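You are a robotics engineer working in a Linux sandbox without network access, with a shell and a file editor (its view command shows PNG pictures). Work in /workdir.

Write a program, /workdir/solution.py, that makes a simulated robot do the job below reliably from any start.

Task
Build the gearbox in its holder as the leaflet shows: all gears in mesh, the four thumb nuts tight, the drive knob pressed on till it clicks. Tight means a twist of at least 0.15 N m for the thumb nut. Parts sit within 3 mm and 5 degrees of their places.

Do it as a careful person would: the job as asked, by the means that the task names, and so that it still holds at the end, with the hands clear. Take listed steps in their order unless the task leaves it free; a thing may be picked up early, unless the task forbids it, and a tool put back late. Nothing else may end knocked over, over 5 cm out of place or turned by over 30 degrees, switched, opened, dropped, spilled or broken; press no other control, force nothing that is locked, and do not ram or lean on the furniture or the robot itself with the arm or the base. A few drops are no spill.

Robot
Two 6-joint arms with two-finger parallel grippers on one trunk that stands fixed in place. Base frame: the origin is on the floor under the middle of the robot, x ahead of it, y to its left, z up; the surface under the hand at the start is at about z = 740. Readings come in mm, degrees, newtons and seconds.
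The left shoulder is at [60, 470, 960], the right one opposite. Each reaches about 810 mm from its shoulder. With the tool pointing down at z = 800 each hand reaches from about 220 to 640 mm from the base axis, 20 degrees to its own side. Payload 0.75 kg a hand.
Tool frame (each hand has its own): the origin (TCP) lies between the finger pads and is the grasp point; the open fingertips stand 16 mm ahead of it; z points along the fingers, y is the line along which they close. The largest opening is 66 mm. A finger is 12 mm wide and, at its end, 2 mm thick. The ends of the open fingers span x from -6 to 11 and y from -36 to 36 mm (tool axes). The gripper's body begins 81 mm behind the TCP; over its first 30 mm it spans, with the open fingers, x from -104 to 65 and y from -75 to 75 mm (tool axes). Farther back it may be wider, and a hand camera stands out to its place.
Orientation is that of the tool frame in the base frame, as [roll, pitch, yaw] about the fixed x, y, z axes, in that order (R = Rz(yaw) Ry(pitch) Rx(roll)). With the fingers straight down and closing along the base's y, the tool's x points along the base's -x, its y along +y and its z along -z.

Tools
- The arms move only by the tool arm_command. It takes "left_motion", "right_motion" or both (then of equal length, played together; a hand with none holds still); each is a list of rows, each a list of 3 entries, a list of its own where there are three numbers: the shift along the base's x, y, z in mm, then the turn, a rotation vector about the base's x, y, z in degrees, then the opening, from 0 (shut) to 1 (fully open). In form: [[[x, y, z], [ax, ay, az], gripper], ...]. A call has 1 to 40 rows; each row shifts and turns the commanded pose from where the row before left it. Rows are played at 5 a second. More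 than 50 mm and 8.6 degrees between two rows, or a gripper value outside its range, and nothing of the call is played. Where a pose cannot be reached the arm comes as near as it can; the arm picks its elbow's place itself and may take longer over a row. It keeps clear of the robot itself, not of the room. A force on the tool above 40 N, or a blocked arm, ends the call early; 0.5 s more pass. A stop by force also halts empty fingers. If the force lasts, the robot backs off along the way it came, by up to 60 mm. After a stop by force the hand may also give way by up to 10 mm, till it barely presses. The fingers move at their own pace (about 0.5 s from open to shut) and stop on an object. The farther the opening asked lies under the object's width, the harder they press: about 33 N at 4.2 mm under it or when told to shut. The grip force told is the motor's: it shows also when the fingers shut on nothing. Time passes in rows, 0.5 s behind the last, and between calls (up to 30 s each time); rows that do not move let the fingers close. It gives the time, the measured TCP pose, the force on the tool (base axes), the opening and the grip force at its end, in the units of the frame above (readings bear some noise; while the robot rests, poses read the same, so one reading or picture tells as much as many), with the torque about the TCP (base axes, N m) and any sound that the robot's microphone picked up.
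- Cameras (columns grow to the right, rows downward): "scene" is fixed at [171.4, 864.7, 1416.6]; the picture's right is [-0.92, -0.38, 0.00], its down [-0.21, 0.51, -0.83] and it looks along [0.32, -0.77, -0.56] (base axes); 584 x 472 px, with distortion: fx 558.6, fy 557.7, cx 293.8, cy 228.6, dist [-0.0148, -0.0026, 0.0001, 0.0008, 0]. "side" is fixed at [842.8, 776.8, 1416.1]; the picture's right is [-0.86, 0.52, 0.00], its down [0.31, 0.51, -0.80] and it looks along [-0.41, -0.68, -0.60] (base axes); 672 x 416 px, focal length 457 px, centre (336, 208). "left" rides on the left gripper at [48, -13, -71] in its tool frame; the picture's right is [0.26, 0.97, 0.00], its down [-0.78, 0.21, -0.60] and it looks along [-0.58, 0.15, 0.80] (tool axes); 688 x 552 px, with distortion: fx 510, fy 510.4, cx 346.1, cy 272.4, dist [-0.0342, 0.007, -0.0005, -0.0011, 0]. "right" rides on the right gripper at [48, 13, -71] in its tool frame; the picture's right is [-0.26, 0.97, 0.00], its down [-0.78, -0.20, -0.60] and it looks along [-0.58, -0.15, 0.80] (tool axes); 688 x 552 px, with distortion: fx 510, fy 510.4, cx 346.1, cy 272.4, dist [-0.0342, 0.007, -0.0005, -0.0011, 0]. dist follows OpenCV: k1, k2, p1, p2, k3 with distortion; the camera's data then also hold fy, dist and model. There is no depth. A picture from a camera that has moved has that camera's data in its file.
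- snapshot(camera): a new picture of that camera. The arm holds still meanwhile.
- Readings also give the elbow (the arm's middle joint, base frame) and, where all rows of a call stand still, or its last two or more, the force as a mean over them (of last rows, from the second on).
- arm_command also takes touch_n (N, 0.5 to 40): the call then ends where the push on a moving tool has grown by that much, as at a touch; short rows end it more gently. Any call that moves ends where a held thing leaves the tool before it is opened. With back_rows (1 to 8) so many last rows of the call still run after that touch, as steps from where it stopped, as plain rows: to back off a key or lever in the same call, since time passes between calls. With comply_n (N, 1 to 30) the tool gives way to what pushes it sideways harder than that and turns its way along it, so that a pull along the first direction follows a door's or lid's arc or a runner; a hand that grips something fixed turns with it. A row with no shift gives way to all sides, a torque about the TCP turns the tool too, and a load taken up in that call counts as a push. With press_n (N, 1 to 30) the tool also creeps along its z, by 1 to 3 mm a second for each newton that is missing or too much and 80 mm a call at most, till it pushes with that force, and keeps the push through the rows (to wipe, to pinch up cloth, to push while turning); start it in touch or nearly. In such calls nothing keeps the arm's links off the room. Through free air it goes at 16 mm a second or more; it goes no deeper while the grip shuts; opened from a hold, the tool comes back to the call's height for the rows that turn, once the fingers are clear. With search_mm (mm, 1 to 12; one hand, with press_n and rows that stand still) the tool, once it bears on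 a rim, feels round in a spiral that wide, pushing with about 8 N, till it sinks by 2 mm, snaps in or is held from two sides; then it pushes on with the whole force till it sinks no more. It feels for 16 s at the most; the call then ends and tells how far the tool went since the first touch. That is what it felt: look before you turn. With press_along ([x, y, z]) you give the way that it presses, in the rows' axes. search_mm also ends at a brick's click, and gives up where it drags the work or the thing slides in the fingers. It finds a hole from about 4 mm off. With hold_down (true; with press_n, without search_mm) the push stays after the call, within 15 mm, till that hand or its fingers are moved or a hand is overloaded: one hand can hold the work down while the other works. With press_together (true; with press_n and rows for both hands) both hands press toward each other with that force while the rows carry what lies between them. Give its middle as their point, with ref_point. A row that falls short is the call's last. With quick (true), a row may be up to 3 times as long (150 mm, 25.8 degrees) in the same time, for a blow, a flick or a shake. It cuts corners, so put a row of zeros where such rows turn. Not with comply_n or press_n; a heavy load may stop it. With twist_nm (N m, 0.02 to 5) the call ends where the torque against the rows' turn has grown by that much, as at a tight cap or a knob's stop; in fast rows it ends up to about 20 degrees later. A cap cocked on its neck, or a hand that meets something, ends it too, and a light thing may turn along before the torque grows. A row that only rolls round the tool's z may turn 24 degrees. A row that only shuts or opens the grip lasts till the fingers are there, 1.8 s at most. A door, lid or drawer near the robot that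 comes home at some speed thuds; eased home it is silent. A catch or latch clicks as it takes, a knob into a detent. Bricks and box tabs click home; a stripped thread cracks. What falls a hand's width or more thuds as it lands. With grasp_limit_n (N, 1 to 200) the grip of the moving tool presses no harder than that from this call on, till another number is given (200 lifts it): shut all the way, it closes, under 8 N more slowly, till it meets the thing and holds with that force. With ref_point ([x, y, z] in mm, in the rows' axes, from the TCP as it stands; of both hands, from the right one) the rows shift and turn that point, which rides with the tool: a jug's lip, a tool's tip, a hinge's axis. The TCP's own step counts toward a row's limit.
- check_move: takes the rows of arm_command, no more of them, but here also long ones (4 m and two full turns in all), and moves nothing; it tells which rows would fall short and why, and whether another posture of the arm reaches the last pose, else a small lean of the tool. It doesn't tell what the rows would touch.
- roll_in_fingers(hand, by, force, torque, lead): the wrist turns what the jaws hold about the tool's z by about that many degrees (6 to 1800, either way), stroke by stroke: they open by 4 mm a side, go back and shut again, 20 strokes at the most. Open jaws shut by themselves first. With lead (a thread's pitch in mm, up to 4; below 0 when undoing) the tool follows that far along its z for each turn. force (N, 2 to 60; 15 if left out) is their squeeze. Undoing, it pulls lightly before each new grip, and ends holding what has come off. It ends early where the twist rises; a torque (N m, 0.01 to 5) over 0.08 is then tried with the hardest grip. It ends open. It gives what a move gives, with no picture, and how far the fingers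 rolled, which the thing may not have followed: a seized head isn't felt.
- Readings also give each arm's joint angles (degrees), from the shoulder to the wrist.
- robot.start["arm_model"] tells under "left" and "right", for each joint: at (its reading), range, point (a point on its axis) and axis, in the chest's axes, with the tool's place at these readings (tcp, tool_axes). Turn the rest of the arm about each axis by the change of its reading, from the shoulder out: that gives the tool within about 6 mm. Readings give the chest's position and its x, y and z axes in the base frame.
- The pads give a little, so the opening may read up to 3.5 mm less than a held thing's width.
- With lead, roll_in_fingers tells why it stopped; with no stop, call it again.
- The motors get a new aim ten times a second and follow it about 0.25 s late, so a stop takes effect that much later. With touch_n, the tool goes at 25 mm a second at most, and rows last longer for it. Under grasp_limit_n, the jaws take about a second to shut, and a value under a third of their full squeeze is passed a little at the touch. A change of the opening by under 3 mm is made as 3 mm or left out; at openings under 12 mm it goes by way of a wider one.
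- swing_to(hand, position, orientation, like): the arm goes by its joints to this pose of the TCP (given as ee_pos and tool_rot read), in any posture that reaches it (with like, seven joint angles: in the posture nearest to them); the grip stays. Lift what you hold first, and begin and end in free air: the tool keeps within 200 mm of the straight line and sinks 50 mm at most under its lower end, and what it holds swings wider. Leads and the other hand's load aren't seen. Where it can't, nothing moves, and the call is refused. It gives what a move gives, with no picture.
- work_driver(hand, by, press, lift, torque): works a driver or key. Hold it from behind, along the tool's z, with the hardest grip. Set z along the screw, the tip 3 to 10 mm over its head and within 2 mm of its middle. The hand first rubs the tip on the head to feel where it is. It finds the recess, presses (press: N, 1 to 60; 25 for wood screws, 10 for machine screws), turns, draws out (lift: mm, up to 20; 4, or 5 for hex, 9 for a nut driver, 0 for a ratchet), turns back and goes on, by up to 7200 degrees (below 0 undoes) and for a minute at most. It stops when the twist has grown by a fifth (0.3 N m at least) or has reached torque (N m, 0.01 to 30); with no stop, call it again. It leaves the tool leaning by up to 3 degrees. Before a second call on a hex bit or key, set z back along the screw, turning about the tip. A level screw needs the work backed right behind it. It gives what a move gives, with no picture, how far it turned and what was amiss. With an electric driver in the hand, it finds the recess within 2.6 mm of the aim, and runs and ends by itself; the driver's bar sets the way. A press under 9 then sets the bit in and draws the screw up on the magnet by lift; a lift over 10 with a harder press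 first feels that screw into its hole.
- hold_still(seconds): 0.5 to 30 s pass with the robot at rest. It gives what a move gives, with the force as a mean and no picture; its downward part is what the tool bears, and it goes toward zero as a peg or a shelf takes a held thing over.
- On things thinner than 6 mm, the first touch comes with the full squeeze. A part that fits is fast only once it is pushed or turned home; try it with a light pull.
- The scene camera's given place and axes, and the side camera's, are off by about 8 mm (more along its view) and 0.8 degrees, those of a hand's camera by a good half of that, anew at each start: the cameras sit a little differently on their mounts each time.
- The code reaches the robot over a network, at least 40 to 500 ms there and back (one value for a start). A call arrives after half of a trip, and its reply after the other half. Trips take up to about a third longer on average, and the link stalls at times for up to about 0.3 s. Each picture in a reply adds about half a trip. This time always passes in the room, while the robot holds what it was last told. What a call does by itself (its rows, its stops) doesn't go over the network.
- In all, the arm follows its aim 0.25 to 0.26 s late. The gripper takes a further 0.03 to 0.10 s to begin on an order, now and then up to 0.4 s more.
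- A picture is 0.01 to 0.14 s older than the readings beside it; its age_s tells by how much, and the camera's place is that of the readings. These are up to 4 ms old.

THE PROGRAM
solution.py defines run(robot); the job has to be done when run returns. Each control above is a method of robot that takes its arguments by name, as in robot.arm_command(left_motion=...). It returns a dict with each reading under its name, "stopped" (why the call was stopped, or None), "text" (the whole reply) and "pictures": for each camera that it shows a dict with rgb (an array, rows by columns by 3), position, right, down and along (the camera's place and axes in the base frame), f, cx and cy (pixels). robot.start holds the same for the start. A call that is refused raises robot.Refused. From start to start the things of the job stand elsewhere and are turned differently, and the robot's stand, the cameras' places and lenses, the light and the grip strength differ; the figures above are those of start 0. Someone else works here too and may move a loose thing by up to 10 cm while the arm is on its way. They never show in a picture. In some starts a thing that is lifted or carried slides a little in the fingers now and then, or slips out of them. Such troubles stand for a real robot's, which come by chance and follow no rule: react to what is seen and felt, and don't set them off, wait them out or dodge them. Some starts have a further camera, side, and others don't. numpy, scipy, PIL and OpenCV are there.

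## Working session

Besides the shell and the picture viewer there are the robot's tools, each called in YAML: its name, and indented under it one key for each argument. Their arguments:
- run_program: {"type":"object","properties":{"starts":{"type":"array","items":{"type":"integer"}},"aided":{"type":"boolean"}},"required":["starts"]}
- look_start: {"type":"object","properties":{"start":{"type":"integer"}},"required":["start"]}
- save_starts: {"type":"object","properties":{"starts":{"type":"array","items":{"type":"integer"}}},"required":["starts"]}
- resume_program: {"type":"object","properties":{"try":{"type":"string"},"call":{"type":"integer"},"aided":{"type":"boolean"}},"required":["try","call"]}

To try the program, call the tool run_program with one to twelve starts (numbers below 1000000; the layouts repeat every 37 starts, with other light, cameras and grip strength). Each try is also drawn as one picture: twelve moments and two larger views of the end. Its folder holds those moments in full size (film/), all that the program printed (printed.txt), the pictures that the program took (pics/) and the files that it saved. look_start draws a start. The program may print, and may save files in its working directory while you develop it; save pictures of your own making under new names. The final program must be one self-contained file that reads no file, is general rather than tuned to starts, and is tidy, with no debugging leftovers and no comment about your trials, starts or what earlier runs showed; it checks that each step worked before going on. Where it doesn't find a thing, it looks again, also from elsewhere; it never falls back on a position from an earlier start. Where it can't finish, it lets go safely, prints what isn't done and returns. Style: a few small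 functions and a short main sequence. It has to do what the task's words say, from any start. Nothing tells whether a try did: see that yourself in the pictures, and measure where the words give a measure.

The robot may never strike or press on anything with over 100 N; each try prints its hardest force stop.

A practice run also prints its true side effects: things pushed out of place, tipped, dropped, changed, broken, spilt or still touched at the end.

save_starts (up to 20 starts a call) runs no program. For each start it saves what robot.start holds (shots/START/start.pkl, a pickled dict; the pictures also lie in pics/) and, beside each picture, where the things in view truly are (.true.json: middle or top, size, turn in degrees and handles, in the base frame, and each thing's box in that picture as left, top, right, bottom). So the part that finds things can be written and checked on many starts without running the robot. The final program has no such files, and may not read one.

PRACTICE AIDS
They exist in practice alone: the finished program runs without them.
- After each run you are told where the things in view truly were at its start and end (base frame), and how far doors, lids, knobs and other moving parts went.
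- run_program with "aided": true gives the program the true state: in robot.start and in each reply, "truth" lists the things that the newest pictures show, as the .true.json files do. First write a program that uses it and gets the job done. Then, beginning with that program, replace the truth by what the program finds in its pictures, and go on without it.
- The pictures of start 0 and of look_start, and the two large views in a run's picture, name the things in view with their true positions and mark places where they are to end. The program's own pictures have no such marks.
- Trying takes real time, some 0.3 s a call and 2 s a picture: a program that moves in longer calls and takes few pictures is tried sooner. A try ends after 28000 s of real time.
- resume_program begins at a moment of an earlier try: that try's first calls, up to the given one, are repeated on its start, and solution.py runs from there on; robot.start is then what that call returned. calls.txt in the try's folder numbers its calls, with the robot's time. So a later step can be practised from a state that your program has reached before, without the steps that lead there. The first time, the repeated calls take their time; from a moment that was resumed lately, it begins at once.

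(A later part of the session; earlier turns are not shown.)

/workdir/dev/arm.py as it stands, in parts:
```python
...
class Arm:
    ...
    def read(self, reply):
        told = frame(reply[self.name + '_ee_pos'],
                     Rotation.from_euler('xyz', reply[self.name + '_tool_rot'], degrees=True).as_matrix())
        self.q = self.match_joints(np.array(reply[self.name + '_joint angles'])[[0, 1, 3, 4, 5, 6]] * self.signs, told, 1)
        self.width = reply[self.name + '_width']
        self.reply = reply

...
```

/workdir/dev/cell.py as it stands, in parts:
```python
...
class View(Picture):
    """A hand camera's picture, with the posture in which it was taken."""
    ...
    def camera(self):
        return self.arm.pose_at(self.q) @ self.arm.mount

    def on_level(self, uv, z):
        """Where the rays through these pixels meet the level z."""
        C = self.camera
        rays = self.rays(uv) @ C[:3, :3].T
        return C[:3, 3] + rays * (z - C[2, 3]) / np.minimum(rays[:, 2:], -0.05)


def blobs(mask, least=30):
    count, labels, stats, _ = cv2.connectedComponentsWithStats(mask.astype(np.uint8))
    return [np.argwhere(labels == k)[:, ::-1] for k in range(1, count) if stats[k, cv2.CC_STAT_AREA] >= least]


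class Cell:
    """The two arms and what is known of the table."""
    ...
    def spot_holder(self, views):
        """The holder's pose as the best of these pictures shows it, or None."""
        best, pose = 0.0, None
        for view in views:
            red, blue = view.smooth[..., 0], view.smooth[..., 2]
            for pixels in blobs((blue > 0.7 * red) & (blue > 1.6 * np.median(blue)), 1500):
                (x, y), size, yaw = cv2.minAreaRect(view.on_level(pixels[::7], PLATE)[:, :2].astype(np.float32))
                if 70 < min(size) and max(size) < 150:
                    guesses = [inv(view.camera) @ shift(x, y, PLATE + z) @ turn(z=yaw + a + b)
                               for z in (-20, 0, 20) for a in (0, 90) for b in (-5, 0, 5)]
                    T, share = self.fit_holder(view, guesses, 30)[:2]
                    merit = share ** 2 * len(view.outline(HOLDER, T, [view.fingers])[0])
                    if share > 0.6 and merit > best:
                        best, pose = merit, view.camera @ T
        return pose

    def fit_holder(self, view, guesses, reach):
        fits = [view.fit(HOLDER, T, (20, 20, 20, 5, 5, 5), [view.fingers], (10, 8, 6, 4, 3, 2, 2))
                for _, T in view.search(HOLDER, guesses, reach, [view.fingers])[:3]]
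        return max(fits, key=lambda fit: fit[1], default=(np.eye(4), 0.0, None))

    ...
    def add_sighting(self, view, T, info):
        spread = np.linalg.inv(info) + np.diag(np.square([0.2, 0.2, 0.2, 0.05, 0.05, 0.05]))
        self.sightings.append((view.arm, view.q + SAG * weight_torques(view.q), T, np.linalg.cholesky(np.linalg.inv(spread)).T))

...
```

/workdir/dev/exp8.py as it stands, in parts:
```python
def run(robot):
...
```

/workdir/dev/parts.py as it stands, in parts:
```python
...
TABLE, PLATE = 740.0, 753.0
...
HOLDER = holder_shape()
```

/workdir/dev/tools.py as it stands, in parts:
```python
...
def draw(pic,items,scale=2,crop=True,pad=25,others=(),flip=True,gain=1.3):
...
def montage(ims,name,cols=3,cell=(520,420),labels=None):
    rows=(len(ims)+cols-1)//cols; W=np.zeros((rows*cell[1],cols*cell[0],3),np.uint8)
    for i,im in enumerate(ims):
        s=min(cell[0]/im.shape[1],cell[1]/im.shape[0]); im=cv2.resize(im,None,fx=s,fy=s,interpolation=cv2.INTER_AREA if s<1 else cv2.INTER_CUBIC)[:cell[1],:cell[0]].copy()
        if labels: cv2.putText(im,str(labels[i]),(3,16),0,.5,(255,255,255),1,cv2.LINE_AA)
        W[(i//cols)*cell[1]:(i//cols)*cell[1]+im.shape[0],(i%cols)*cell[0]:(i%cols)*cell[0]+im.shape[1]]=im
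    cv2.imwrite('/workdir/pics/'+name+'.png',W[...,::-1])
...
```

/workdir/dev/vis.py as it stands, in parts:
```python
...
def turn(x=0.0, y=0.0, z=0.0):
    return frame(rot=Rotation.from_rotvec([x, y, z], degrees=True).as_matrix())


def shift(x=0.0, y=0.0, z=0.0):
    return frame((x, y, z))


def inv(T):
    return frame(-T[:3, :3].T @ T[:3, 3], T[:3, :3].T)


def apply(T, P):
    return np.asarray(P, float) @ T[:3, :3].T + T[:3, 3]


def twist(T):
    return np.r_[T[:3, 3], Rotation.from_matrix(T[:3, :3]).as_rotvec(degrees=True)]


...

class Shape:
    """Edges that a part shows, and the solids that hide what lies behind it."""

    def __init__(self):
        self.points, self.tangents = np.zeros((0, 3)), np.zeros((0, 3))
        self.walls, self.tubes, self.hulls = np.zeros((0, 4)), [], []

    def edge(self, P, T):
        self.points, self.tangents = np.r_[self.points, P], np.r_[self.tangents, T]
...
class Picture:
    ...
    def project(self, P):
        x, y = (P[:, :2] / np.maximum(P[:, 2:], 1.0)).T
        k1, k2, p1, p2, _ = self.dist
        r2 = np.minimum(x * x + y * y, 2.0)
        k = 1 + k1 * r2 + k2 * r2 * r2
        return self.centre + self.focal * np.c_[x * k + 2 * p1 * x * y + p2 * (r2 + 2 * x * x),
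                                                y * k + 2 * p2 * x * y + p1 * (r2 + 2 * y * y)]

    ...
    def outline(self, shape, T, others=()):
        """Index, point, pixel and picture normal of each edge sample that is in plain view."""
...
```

run_program:
  starts: [6,0,21]
  aided: true

```text
start 6: the program crashed; ended at 149 s after 86 calls; force stops 0; side effects: none; picture: runs/011_start6/film.png
truly, at the start (base frame, mm): output carrier middle [396.0, 133.0, 763.0], turned 60.0 degrees; middle carrier middle [562.0, -127.0, 764.0], turned -45.0 degrees; sun gear middle [543.0, 192.0, 766.0], turned -41.0 degrees; ring gear middle [432.0, 262.0, 755.0], turned 85.0 degrees; planet gear middle [575.0, -273.0, 750.0], turned 47.0 degrees; planet gear middle [384.0, -14.0, 750.0], turned 78.0 degrees; planet gear middle [415.0, -324.0, 750.0], turned 77.0 degrees; ring gear middle [635.0, 311.0, 755.0], turned -171.0 degrees; planet gear middle [646.0, -138.0, 750.0], turned 125.0 degrees; planet gear middle [343.0, -344.0, 750.0], turned 75.0 degrees; planet gear middle [327.0, -18.0, 750.0], turned -99.0 degrees; gearbox cover middle [621.0, -366.0, 753.0], turned -108.0 degrees; ball bearing middle [396.0, -232.0, 759.0], turned -64.0 degrees; thumb nut middle [430.0, -65.0, 747.0], turned -21.0 degrees; thumb nut middle [467.0, 109.0, 747.0], turned -161.0 degrees; thumb nut middle [329.0, 41.0, 747.0], turned -78.0 degrees
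truly, at the end (base frame, mm): output carrier middle [396.0, 133.0, 763.0], turned 60.0 degrees; middle carrier middle [562.0, -127.0, 764.0], turned -45.0 degrees; sun gear middle [543.0, 192.0, 766.0], turned -41.0 degrees; ring gear middle [432.0, 262.0, 755.0], turned 85.0 degrees; planet gear middle [575.0, -273.0, 750.0], turned 47.0 degrees; planet gear middle [384.0, -14.0, 750.0], turned 78.0 degrees; planet gear middle [415.0, -324.0, 750.0], turned 77.0 degrees; ring gear middle [635.0, 311.0, 755.0], turned -171.0 degrees; planet gear middle [646.0, -138.0, 750.0], turned 125.0 degrees; planet gear middle [343.0, -344.0, 750.0], turned 75.0 degrees; planet gear middle [327.0, -18.0, 750.0], turned -99.0 degrees; gearbox cover middle [621.0, -366.0, 753.0], turned -108.0 degrees; ball bearing middle [396.0, -232.0, 759.0], turned -64.0 degrees; thumb nut middle [430.0, -65.0, 747.0], turned -21.0 degrees; thumb nut middle [467.0, 109.0, 747.0], turned -161.0 degrees; thumb nut middle [329.0, 41.0, 747.0], turned -78.0 degrees
[544.31  10.29 774.81   0.     0.    31.43]
False 0 [544.31  10.29 774.81   0.     0.    31.43] 104.4
False 0 [544.31  10.29 774.81   0.     0.    31.43] 149.4
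Traceback (most recent call last):
  File "solution.py", line 582, in run
    print(np.linalg.norm(c.adjust(),axis=1))
                         ~~~~~~~~^^
  File "solution.py", line 550, in adjust
    J = np.stack([(misses(x + 1e-3 * e) - miss) / 1e-3 for e in np.eye(len(x))], 2)
numpy.exceptions.AxisError: axis 2 is out of bounds for array of dimension 2

start 0: the program ran to its end; ended at 345 s after 168 calls; force stops 0; side effects: none; picture: runs/011_start0/film.png
truly, at the start (base frame, mm): output carrier middle [517.0, 428.0, 763.0], turned 114.0 degrees; middle carrier middle [524.0, 273.0, 764.0], turned 29.0 degrees; sun gear middle [545.0, -71.0, 766.0], turned -147.0 degrees; ring gear middle [414.0, 352.0, 755.0], turned -90.0 degrees; planet gear middle [535.0, -428.0, 750.0], turned -25.0 degrees; planet gear middle [599.0, -173.0, 750.0], turned -41.0 degrees; planet gear middle [352.0, 66.0, 750.0], turned 163.0 degrees; ring gear middle [653.0, 385.0, 755.0], turned 166.0 degrees; planet gear middle [505.0, -281.0, 750.0], turned 76.0 degrees; planet gear middle [406.0, 45.0, 750.0], turned -159.0 degrees; planet gear middle [353.0, -17.0, 750.0], turned 97.0 degrees; gearbox cover middle [647.0, -388.0, 753.0], turned -33.0 degrees; ball bearing middle [343.0, -316.0, 759.0], turned -95.0 degrees; thumb nut middle [432.0, 127.0, 747.0], turned -91.0 degrees; thumb nut middle [406.0, 271.0, 747.0], turned 74.0 degrees; thumb nut middle [427.0, -81.0, 747.0], turned -84.0 degrees
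truly, at the end (base frame, mm): output carrier middle [517.0, 428.0, 763.0], turned 114.0 degrees; middle carrier middle [524.0, 273.0, 764.0], turned 29.0 degrees; sun gear middle [545.0, -71.0, 766.0], turned -147.0 degrees; ring gear middle [414.0, 352.0, 755.0], turned -90.0 degrees; planet gear middle [535.0, -428.0, 750.0], turned -25.0 degrees; planet gear middle [599.0, -173.0, 750.0], turned -41.0 degrees; planet gear middle [352.0, 66.0, 750.0], turned 163.0 degrees; ring gear middle [653.0, 385.0, 755.0], turned 166.0 degrees; planet gear middle [505.0, -281.0, 750.0], turned 76.0 degrees; planet gear middle [406.0, 45.0, 750.0], turned -159.0 degrees; planet gear middle [353.0, -17.0, 750.0], turned 97.0 degrees; gearbox cover middle [647.0, -388.0, 753.0], turned -33.0 degrees; ball bearing middle [343.0, -316.0, 759.0], turned -95.0 degrees; thumb nut middle [432.0, 127.0, 747.0], turned -91.0 degrees; thumb nut middle [406.0, 271.0, 747.0], turned 74.0 degrees; thumb nut middle [427.0, -81.0, 747.0], turned -84.0 degrees
[504.01  50.9  751.44   0.     0.    -1.13]
True 11 [543.5   58.66 755.16   0.     0.     0.94] 99.5
True 22 [531.51  45.   754.21   0.     0.    -0.72] 143.1
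[1.64 1.66 2.09 0.87 2.51 3.22 2.23 1.   1.3  2.21 1.86 2.3  1.31 1.55 1.65 2.61 1.64 1.15 0.69 1.64 1.36 1.78]
[-1.64  0.97 -1.37  3.08 -1.09 -2.14] [-0.88  5.56  6.61  0.09  0.19  0.12]
[-0.54  0.05 -0.07 -0.35  0.95  3.35] [-2.2   0.09 -4.52 -0.31  0.2   0.23]

start 21: the program ran to its end; ended at 364 s after 170 calls; force stops 0; side effects: none; picture: runs/011_start21/film.png
truly, at the start (base frame, mm): output carrier middle [296.0, 149.0, 763.0], turned -81.0 degrees; middle carrier middle [554.0, 219.0, 764.0], turned -4.0 degrees; sun gear middle [310.0, -1.0, 766.0], turned 103.0 degrees; ring gear middle [318.0, 317.0, 755.0], turned 16.0 degrees; planet gear middle [367.0, -254.0, 750.0], turned -98.0 degrees; planet gear middle [272.0, -116.0, 750.0], turned 153.0 degrees; planet gear middle [283.0, -245.0, 750.0], turned -70.0 degrees; ring gear middle [562.0, 321.0, 755.0], turned -12.0 degrees; planet gear middle [438.0, -443.0, 750.0], turned -101.0 degrees; planet gear middle [618.0, -86.0, 750.0], turned 174.0 degrees; planet gear middle [438.0, -176.0, 750.0], turned -79.0 degrees; gearbox cover middle [575.0, -322.0, 753.0], turned 166.0 degrees; ball bearing middle [289.0, -319.0, 759.0], turned -60.0 degrees; thumb nut middle [300.0, -185.0, 747.0], turned 172.0 degrees; thumb nut middle [453.0, 156.0, 747.0], turned -173.0 degrees; thumb nut middle [569.0, 144.0, 747.0], turned 76.0 degrees
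truly, at the end (base frame, mm): output carrier middle [296.0, 149.0, 763.0], turned -81.0 degrees; middle carrier middle [554.0, 219.0, 764.0], turned -4.0 degrees; sun gear middle [310.0, -1.0, 766.0], turned 103.0 degrees; ring gear middle [318.0, 317.0, 755.0], turned 16.0 degrees; planet gear middle [367.0, -254.0, 750.0], turned -98.0 degrees; planet gear middle [272.0, -116.0, 750.0], turned 153.0 degrees; planet gear middle [283.0, -245.0, 750.0], turned -70.0 degrees; ring gear middle [562.0, 321.0, 755.0], turned -12.0 degrees; planet gear middle [438.0, -443.0, 750.0], turned -101.0 degrees; planet gear middle [618.0, -86.0, 750.0], turned 174.0 degrees; planet gear middle [438.0, -176.0, 750.0], turned -79.0 degrees; gearbox cover middle [575.0, -322.0, 753.0], turned 166.0 degrees; ball bearing middle [289.0, -319.0, 759.0], turned -60.0 degrees; thumb nut middle [300.0, -185.0, 747.0], turned 172.0 degrees; thumb nut middle [453.0, 156.0, 747.0], turned -173.0 degrees; thumb nut middle [569.0, 144.0, 747.0], turned 76.0 degrees
[485.47 -20.26 764.65   0.     0.   178.21]
True 11 [464.96  -9.22 753.29   0.     0.   179.23] 104.0
True 22 [ 486.07   10.51  752.23   -0.     -0.   -178.52] 149.3
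[1.74 2.52 1.12 2.59 3.55 4.46 2.09 1.77 1.71 2.63 1.97 1.56 3.49 2.31 3.89 3.43 5.76 3.46 2.67 1.28 2.78 1.63]
[ 2.58  0.07 -0.14 -2.88  2.28 -0.55] [ 4.69  1.3  -1.12  0.13 -0.05 -0.12]
[ 0.03  0.55 -0.57  2.71 -3.64  0.74] [ 1.68 -3.65 -2.84 -0.16  0.39  0.28]
```

```bash
cd /workdir/dev; cat >> tools.py <<'E'

def load(run):
    """cell with the run's calibration and a View for each logged picture"""
    import cell as C
    D=pickle.load(open(f'/workdir/runs/{run}/log.pkl','rb'))
    class Rb: start=pickle.load(open('/workdir/shots/0/start.pkl','rb'))
    c=C.Cell(Rb); c.holder=D['holder']; A={a.name:a for a in c.arms}
    for h,(z,m) in D['cal'].items(): A[h].zeros,A[h].mount_error=z,m
    V=[]
    for l in D['log']:
        a=A[l['cam']]; a.q=l['q']; a.width=l['width']; a.look=lambda l=l:l['pic']
        v=C.View(a); v.tag=l['tag']; v.log=l; V.append(v)
    return c,V,D
np.set_printoptions(suppress=True,precision=2,linewidth=170)
def show(v,gain=1.3): return np.clip(v.rgb[::-1,::-1]*gain,0,255).astype(np.uint8)
E
cat > v2.py <<'E'
from tools import *
c,V,D=load('011_start6')
montage([show(v) for v in V[:18]],'a',6,(320,256),range(18))
E
python3 v2.py
```

```text
(no output)
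```

View /workdir/pics/a.png

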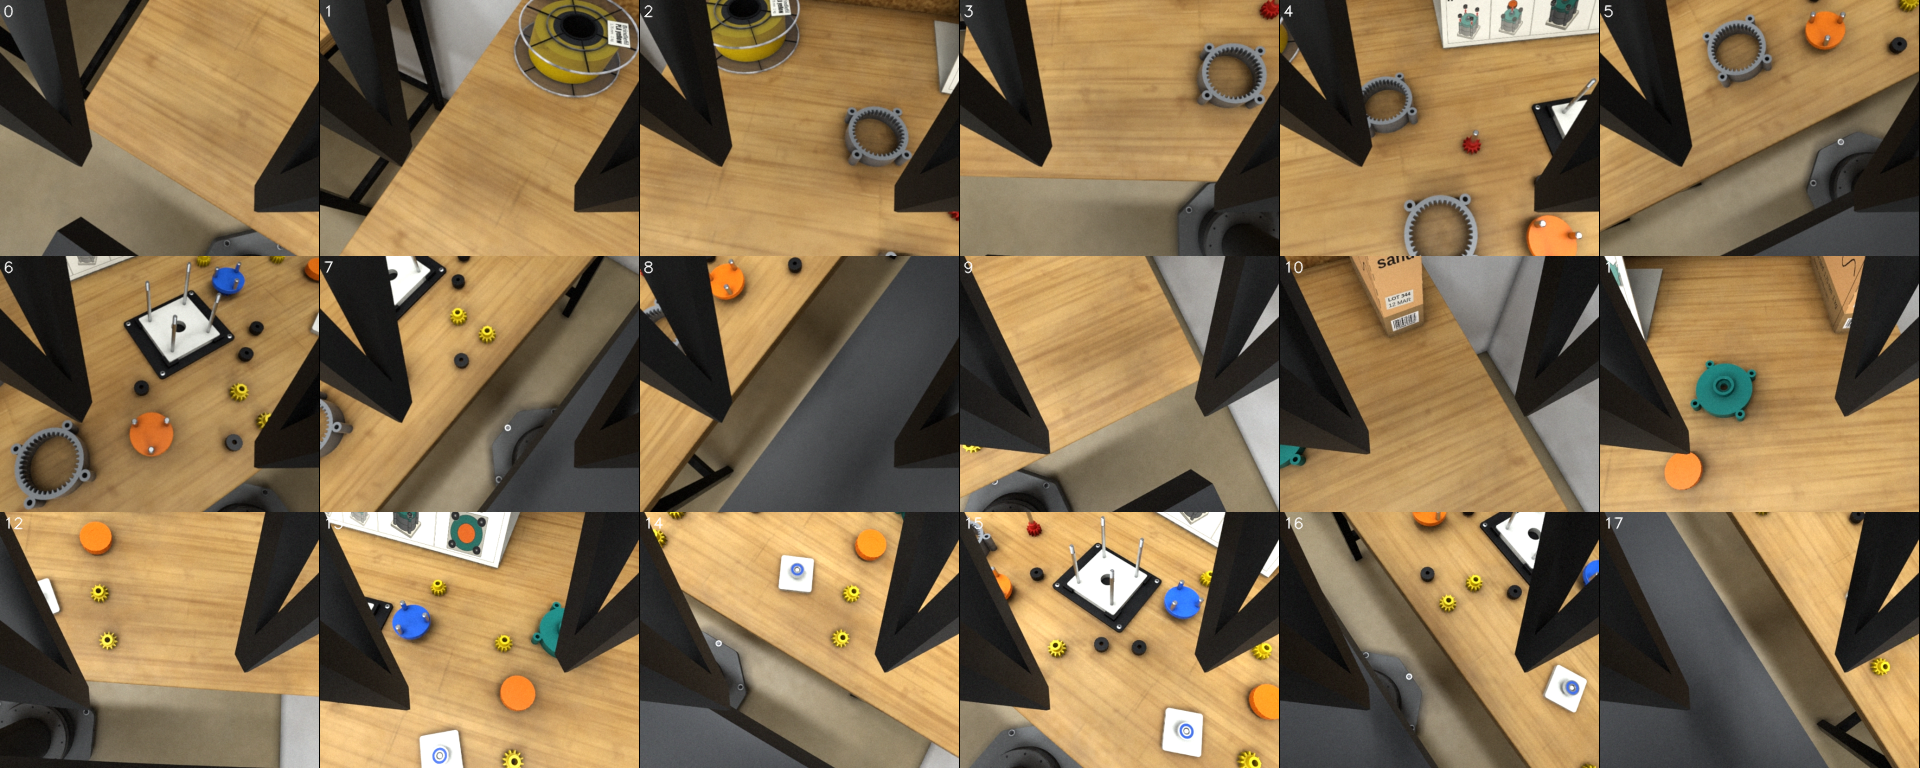

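```bash
cd /workdir/dev; cat > v3.py <<'E'
from tools import *
from cell import *
c,V,D=load('011_start6'); ims=[]
for i,view in enumerate(V[:18]):
    red, blue = view.smooth[..., 0], view.smooth[..., 2]
    for pixels in blobs((blue > 0.7 * red) & (blue > 1.6 * np.median(blue)), 1500):
        (x, y), size, yaw = cv2.minAreaRect(view.on_level(pixels[::7], PLATE)[:, :2].astype(np.float32))
        print(i,np.round([x,y,*size,yaw]))
        if 70 < min(size) and max(size) < 150:
            guesses = [inv(view.camera) @ shift(x, y, PLATE + z) @ turn(z=yaw + a + b) for z in (-20, 0, 20) for a in (0, 90) for b in (-5, 0, 5)]
            T, share = c.fit_holder(view, guesses, 30)[:2]; print('   ',share,twist(view.camera@T)); ims.append(draw(view,[(HOLDER,T)]))
montage(ims,'a',4,(400,320))
E
python3 v3.py
```

```text
1 [766. 722. 239. 185.  23.]
1 [899. 476.  66.  40.  14.]
2 [632. 308.  91.  89.   4.]
    0.39933993399339934 [619.23 305.38 720.95  -1.51  -0.59  -2.95]
2 [759. 170.  18.  97.  63.]
2 [814. 185.  14. 152.  84.]
2 [802. 767. 181.  19.  41.]
3 [427. 258.  89.  89.  80.]
    0.34980988593155893 [403.2  260.76 736.98   0.56   1.92  74.58]
4 [438. 271.  94.  75.  79.]
    0.34459459459459457 [421.01 272.71 721.94   3.27   1.37  85.28]
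4 [568.  19.  38. 125.  38.]
4 [651. 309.  94.  77.   3.]
    0.36503067484662577 [652.05 317.49 733.78   3.68  -0.09   2.82]
4 [761.  30. 345. 139.  74.]
5 [444. 262.  93.  94.  80.]
    0.32727272727272727 [446.75 261.85 727.74  -2.04  -2.53  85.92]
6 [446. 279.  96.  95.  82.]
    0.3275 [428.34 274.07 746.08   1.11   3.11  83.56]
6 [563. -14. 128. 202.  72.]
6 [ 562. -140.   60.   73.   63.]
6 [745.  51. 144.  70.  51.]
    0.3253012048192771 [747.74  67.79 782.84   3.58   1.4   59.18]
7 [214. 186. 107.  39.  89.]
7 [513. -27.  73. 112.  53.]
    0.38620689655172413 [497.93 -37.42 768.14   2.52   0.67 142.62]
8 [196. 278. 212.   5.  88.]
9 [ 151. -726.   85.  201.   57.]
9 [ 303. -847.   26.  148.   28.]
9 [ 392. -759.   62.  154.   47.]
10 [ 456. -763.   99.  207.   47.]
10 [ 604. -945.   27.  210.   28.]
10 [ 771. -800.  202.  171.   67.]
10 [ 750. -924.   31.  135.   45.]
11 [ 860. -205.  257.   32.   25.]
11 [ 764. -760.   27.  152.   48.]
12 [ 222. -658.   63.  109.   87.]
12 [ 412. -267.   55.   16.   30.]
13 [ 408. -232.   46.   51.   23.]
13 [ 581. -129.   60.   62.   84.]
13 [763. -70. 159. 394.  16.]
14 [ 264. -570.   32.   60.   25.]
14 [ 404. -242.   57.   51.   24.]
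15 [ 397. -231.   55.   52.   23.]
15 [ 582. -134.   61.   66.   85.]
15 [574.   2. 174. 121.   6.]
15 [793. -67. 142. 101.  84.]
    0.9130434782608695 [783.33 -60.27 784.93  -2.2    3.45 171.64]
16 [ 396. -233.   57.   55.   24.]
16 [220.  28. 122.  37.  87.]
16 [220. 154. 125.  41.  88.]
16 [527.  13. 127.  81.  34.]
    0.6571428571428571 [544.17  10.21 774.95  -0.7    0.05  31.56]
17 [203. -54. 193.   6.  88.]
```

```bash
cd /workdir/dev; python3 - <<'E'
s=open('cell.py').read()
s=s.replace("""            for pixels in blobs((blue > 0.7 * red) & (blue > 1.6 * np.median(blue)), 1500):
                (x, y), size, yaw = cv2.minAreaRect(view.on_level(pixels[::7], PLATE)[:, :2].astype(np.float32))
                if 70 < min(size) and max(size) < 150:""","""            white = ((blue > 0.7 * red) & (blue > 1.6 * np.median(blue))).astype(np.uint8)
            for pixels in blobs(cv2.morphologyEx(white, cv2.MORPH_OPEN, np.ones((13, 13))), 2000):
                (x, y), size, yaw = cv2.minAreaRect(view.on_level(pixels[::7], PLATE)[:, :2].astype(np.float32))
                if 75 < min(size) and max(size) < 135:""")
s=s.replace("""                    merit = share ** 2 * len(view.outline(HOLDER, T, [view.fingers])[0])
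                    if share > 0.6 and merit > best:
                        best, pose = merit, view.camera @ T
        return pose""","""                    merit = share ** 2 * len(view.outline(HOLDER, T, [view.fingers])[0])
                    if merit > best:
                        best, pose = merit, upright(view.camera @ T)
        return pose""").replace("best, pose = 0.0, None","best, pose = 170, None")
open('cell.py','w').write(s)
s=open('vis.py').read()
s=s.replace("""class Shape:""","""def yaw_of(T):
    return np.degrees(np.arctan2(T[1, 0] - T[0, 1], T[0, 0] + T[1, 1]))


def tilt_of(T):
    return np.degrees(np.arccos(np.clip(T[2, 2], -1, 1)))


def upright(T):
    return shift(*T[:3, 3]) @ turn(z=yaw_of(T))


def wrap(angle, period=360):
    return (angle + period / 2) % period - period / 2


class Shape:""")
open('vis.py','w').write(s)
E
cat > v3.py <<'E'
from tools import *
from cell import *
for run in('011_start6','011_start0','011_start21'):
    c,V,D=load(run)
    for a in c.arms: a.zeros=a.zeros*0; a.mount_error=a.mount_error*0
    for i,v in enumerate(V[:18]):
        T=c.spot_holder([v])
        if T is not None: 
            U=inv(v.camera)@T; U,sh,_=c.fit_holder(v,[U],30); print(run,i,twist(T),sh,len(v.outline(HOLDER,U,[v.fingers])[0]))
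E
python3 v3.py
cat > v4.py <<'E'
from tools import *
from cell import *
for run in('011_start0','011_start21'):
    c,V,D=load(run); print(twist(c.holder))
    for v in V:
        if v.tag=='holder':
            T,sh,info=c.fit_holder(v,[inv(v.camera)@c.holder],10); c.add_sighting(v,T,info)
            print(v.arm.name,v.q.round(),round(sh,2),twist(inv(c.holder)@v.camera@T),np.sqrt(np.diag(np.linalg.inv(info))))
E
python3 v4.py
```

```text
011_start6 6 [524.3    2.93 757.79   0.     0.   177.81] 0.8853754940711462 506
011_start6 15 [543.18  -6.97 755.85   0.     0.   177.45] 0.898406374501992 502
011_start0 6 [504.    50.91 751.47   0.     0.   178.86] 0.958904109589041 511
011_start0 15 [514.81  68.92 751.34   0.     0.     3.2 ] 0.9634146341463414 492
011_start21 6 [487.84 -11.18 755.95   0.     0.   178.34] 0.8814229249011858 506
011_start21 15 [483.81 -26.   743.71   0.     0.     2.33] 0.9209486166007905 507
011_start21 16 [494.43 -19.16 754.42   0.     0.     2.36] 0.9841269841269841 189
[531.51  45.   754.21   0.     0.    -0.72]
left [-47.  32.  69.  -0.  80.  -4.] 0.96 [-0.12  0.01  0.21  0.07 -0.06 -0.03] [0.11 0.06 0.15 0.06 0.07 0.05]
left [-43.  46.  40.  -4. 110.  -3.] 0.95 [ 0.12  0.3  -0.06  0.01 -0.04  0.02] [0.1  0.06 0.17 0.06 0.07 0.05]
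left [-38.  40.  57.  -4.  85.  35.] 0.9 [-0.41  0.04  0.04  0.03  0.04  0.05] [0.06 0.08 0.13 0.06 0.05 0.05]
left [-49.  32.  75.   1.  60. -37.] 0.95 [ 0.11 -0.05 -0.04  0.02 -0.   -0.03] [0.09 0.04 0.11 0.04 0.06 0.05]
left [-27.  21.  98. -35.  46.  65.] 0.92 [-0.13  0.19 -0.08 -0.03  0.14  0.06] [0.08 0.12 0.13 0.07 0.06 0.05]
left [-43.  20. 101.   1.  29.  -4.] 0.94 [ 0.54 -0.1   0.24  0.11 -0.01 -0.01] [0.11 0.07 0.11 0.05 0.05 0.05]
left [-59.  27.  88.  29.  50. -64.] 0.94 [ 0.01 -0.13 -0.21  0.09  0.02 -0.09] [0.14 0.04 0.11 0.05 0.06 0.05]
left [-37.  28.  82.  -6.  57.  36.] 0.92 [ 0.05 -0.01 -0.09  0.04  0.05  0.03] [0.07 0.08 0.11 0.06 0.05 0.05]
left [-48.  48.  43.  -3.  91. -35.] 0.96 [-0.1   0.21  0.02 -0.02 -0.03  0.02] [0.08 0.04 0.12 0.05 0.06 0.05]
left [-29.  44.  38.  -5. 101.  73.] 0.95 [ 0.02 -0.18  0.39 -0.11  0.01  0.02] [0.05 0.14 0.21 0.08 0.06 0.06]
left [-55.  42.  38.  -1. 103. -72.] 0.96 [ 0.06 -0.24 -0.11 -0.08 -0.12 -0.04] [0.18 0.07 0.26 0.07 0.09 0.06]
right [50. 45. 44.  0. 91.  3.] 0.93 [-0.3   0.34 -0.13  0.01 -0.02  0.02] [0.11 0.1  0.17 0.06 0.07 0.05]
right [ 51.  46.  42.   1. 106.  -1.] 0.95 [ 0.17  0.05  0.03  0.04 -0.09 -0.02] [0.14 0.12 0.21 0.06 0.07 0.06]
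right [55. 49. 41. -0. 89. 33.] 0.98 [ 0.19 -0.09  0.16  0.04 -0.06 -0.  ] [0.12 0.06 0.13 0.05 0.06 0.05]
right [ 46.  44.  56.   2.  66. -36.] 0.95 [-0.05  0.23  0.12 -0.04 -0.05 -0.03] [0.06 0.08 0.1  0.05 0.05 0.04]
right [ 63.  42.  63. -27.  56.  53.] 0.96 [ 0.04 -0.18 -0.43  0.03  0.09 -0.05] [0.13 0.04 0.11 0.05 0.07 0.05]
right [50. 34. 77. -1. 36.  0.] 0.95 [ 0.14 -0.13 -0.24 -0.04  0.03 -0.04] [0.1  0.08 0.11 0.05 0.05 0.05]
right [ 37.  34.  75.  28.  49. -58.] 0.95 [-0.06  0.07  0.04 -0.05 -0.    0.05] [0.06 0.12 0.11 0.06 0.05 0.05]
right [54. 53. 38. -3. 74. 33.] 0.96 [ 0.03 -0.04 -0.08  0.03  0.02  0.02] [0.09 0.04 0.11 0.04 0.06 0.05]
right [ 45.  50.  41.   2.  89. -36.] 0.93 [ 0.   -0.13  0.36 -0.   -0.05 -0.02] [0.07 0.12 0.15 0.07 0.06 0.05]
right [60. 45. 37. -1. 99. 69.] 0.97 [-0.29  0.06  0.5   0.05  0.02  0.05] [0.31 0.07 0.37 0.09 0.12 0.08]
right [ 38.  45.  37.   2. 100. -73.] 0.97 [-0.01  0.01 -0.4  -0.05 -0.08  0.02] [0.06 0.25 0.31 0.1  0.09 0.08]
[ 486.07   10.51  752.23   -0.     -0.   -178.52]
left [-52.  39.  53.  -0.  88.  -3.] 0.93 [0.37 0.21 0.37 0.   0.   0.07] [0.09 0.07 0.17 0.06 0.07 0.05]
left [-53.  46.  43.   2. 104.  -2.] 0.93 [ 0.32  0.27  0.52  0.07 -0.01  0.1 ] [0.1  0.07 0.18 0.06 0.07 0.05]
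left [-47.  41.  57.   2.  80.  34.] 0.98 [ 0.11  0.06  0.29 -0.07 -0.01  0.05] [0.05 0.08 0.12 0.06 0.05 0.04]
left [-57.  33.  75.   7.  56. -38.] 0.97 [-0.09 -0.19  0.11 -0.05  0.13  0.02] [0.09 0.04 0.1  0.04 0.06 0.05]
left [-37.  22.  97. -29.  42.  64.] 0.95 [-0.01  0.14 -0.31 -0.19  0.06  0.03] [0.06 0.12 0.11 0.06 0.05 0.05]
left [-53.  21. 100.   7.  25.  -5.] 0.96 [-0.62 -0.11 -0.05 -0.15  0.07  0.08] [0.1  0.09 0.11 0.05 0.05 0.05]
left [-67.  28.  88.  34.  46. -64.] 0.95 [-0.03  0.27  0.03 -0.05 -0.08 -0.09] [0.13 0.04 0.1  0.05 0.06 0.05]
left [-47.  28.  83.   1.  53.  35.] 0.97 [ 0.01  0.11  0.08 -0.12 -0.05  0.01] [0.06 0.09 0.12 0.06 0.05 0.04]
left [-57.  49.  42.   4.  88. -36.] 0.94 [0.17 0.01 0.39 0.05 0.07 0.04] [0.08 0.03 0.11 0.04 0.06 0.04]
left [-39.  42.  43.   1.  95.  72.] 0.97 [ 0.36  0.34  0.41 -0.12 -0.05  0.05] [0.05 0.14 0.2  0.08 0.06 0.06]
left [-63.  45.  36.   5. 100. -72.] 0.95 [0.31 0.3  0.48 0.01 0.13 0.02] [0.16 0.05 0.22 0.06 0.08 0.06]
right [52. 31. 69.  0. 80.  3.] 0.95 [ 0.24 -0.09  0.16 -0.05  0.01 -0.06] [0.12 0.08 0.16 0.06 0.07 0.05]
right [ 51.  45.  43.  -2. 110.   3.] 0.96 [ 0.17 -0.38  0.54 -0.14 -0.07  0.05] [0.11 0.08 0.18 0.06 0.07 0.05]
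right [55. 50. 40. -3. 94. 36.] 0.96 [ 0.04  0.2   0.62 -0.08  0.01  0.02] [0.09 0.04 0.12 0.05 0.06 0.05]
right [ 45.  32.  77.  -1.  61. -34.] 0.94 [ 0.13  0.08 -0.56  0.12 -0.03 -0.07] [0.06 0.08 0.11 0.06 0.05 0.04]
right [ 65.  30.  84. -33.  53.  62.] 0.95 [ 0.03  0.07  0.74  0.09 -0.02 -0.14] [0.13 0.04 0.1  0.04 0.06 0.05]
right [50. 23. 95. -4. 33.  3.] 0.95 [-0.44  0.64 -0.22  0.19  0.11 -0.17] [0.1  0.08 0.11 0.05 0.05 0.05]
right [ 35.  25.  92.  28.  48. -62.] 0.96 [ 0.47 -0.21 -0.13  0.1   0.1  -0.02] [0.06 0.12 0.11 0.06 0.05 0.05]
right [55. 35. 70. -6. 64. 37.] 0.97 [ 0.19  0.59  0.12  0.04  0.05 -0.04] [0.09 0.04 0.1  0.04 0.06 0.04]
right [ 45.  47.  44.  -2.  93. -34.] 0.97 [-0.02 -0.1   0.11 -0.02 -0.03 -0.03] [0.05 0.08 0.13 0.06 0.05 0.04]
right [ 61.  44.  39.  -4. 102.  72.] 0.92 [ 0.5  -0.32  0.53 -0.17  0.01  0.  ] [0.21 0.08 0.29 0.09 0.11 0.08]
right [ 37.  44.  35.  -1. 106. -71.] 0.95 [-0.11  0.12  0.23  0.12 -0.02  0.  ] [0.05 0.16 0.23 0.09 0.07 0.06]
```

```bash
cd /workdir/dev; cat > v5.py <<'E'
from tools import *
from cell import *
import sys
def crop(v,p,half,scale=1):
    C=apply(inv(v.camera),[p]); uv=v.project(C)[0]; h=half*510/C[0,2]
    M=np.array([[-h/200,0,uv[0]+h],[0,-h/200,uv[1]+h]])
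    return np.clip(cv2.warpAffine(v.rgb,M,(400,400),flags=cv2.INTER_CUBIC|cv2.WARP_INVERSE_MAP)*1.3,0,255).astype(np.uint8)
if __name__=='__main__':
  ims=[];lab=[]
  for run in('011_start0','011_start21'):
    c,V,D=load(run)
    for i,v in enumerate(V):
        if v.tag in sys.argv[1:]:
            t=v.log['truth']; ims.append(crop(v,t['centre'],max(t['size'])*.68)); lab.append(f'{run[9:]} {i}')
  montage(ims,'a',5,(390,390),lab)
E
python3 v5.py 'output carrier' 'middle carrier'; cp ../pics/a.png ../pics/b.png; python3 v5.py 'planet gear' 'sun gear'
```

```text
(no output)
```

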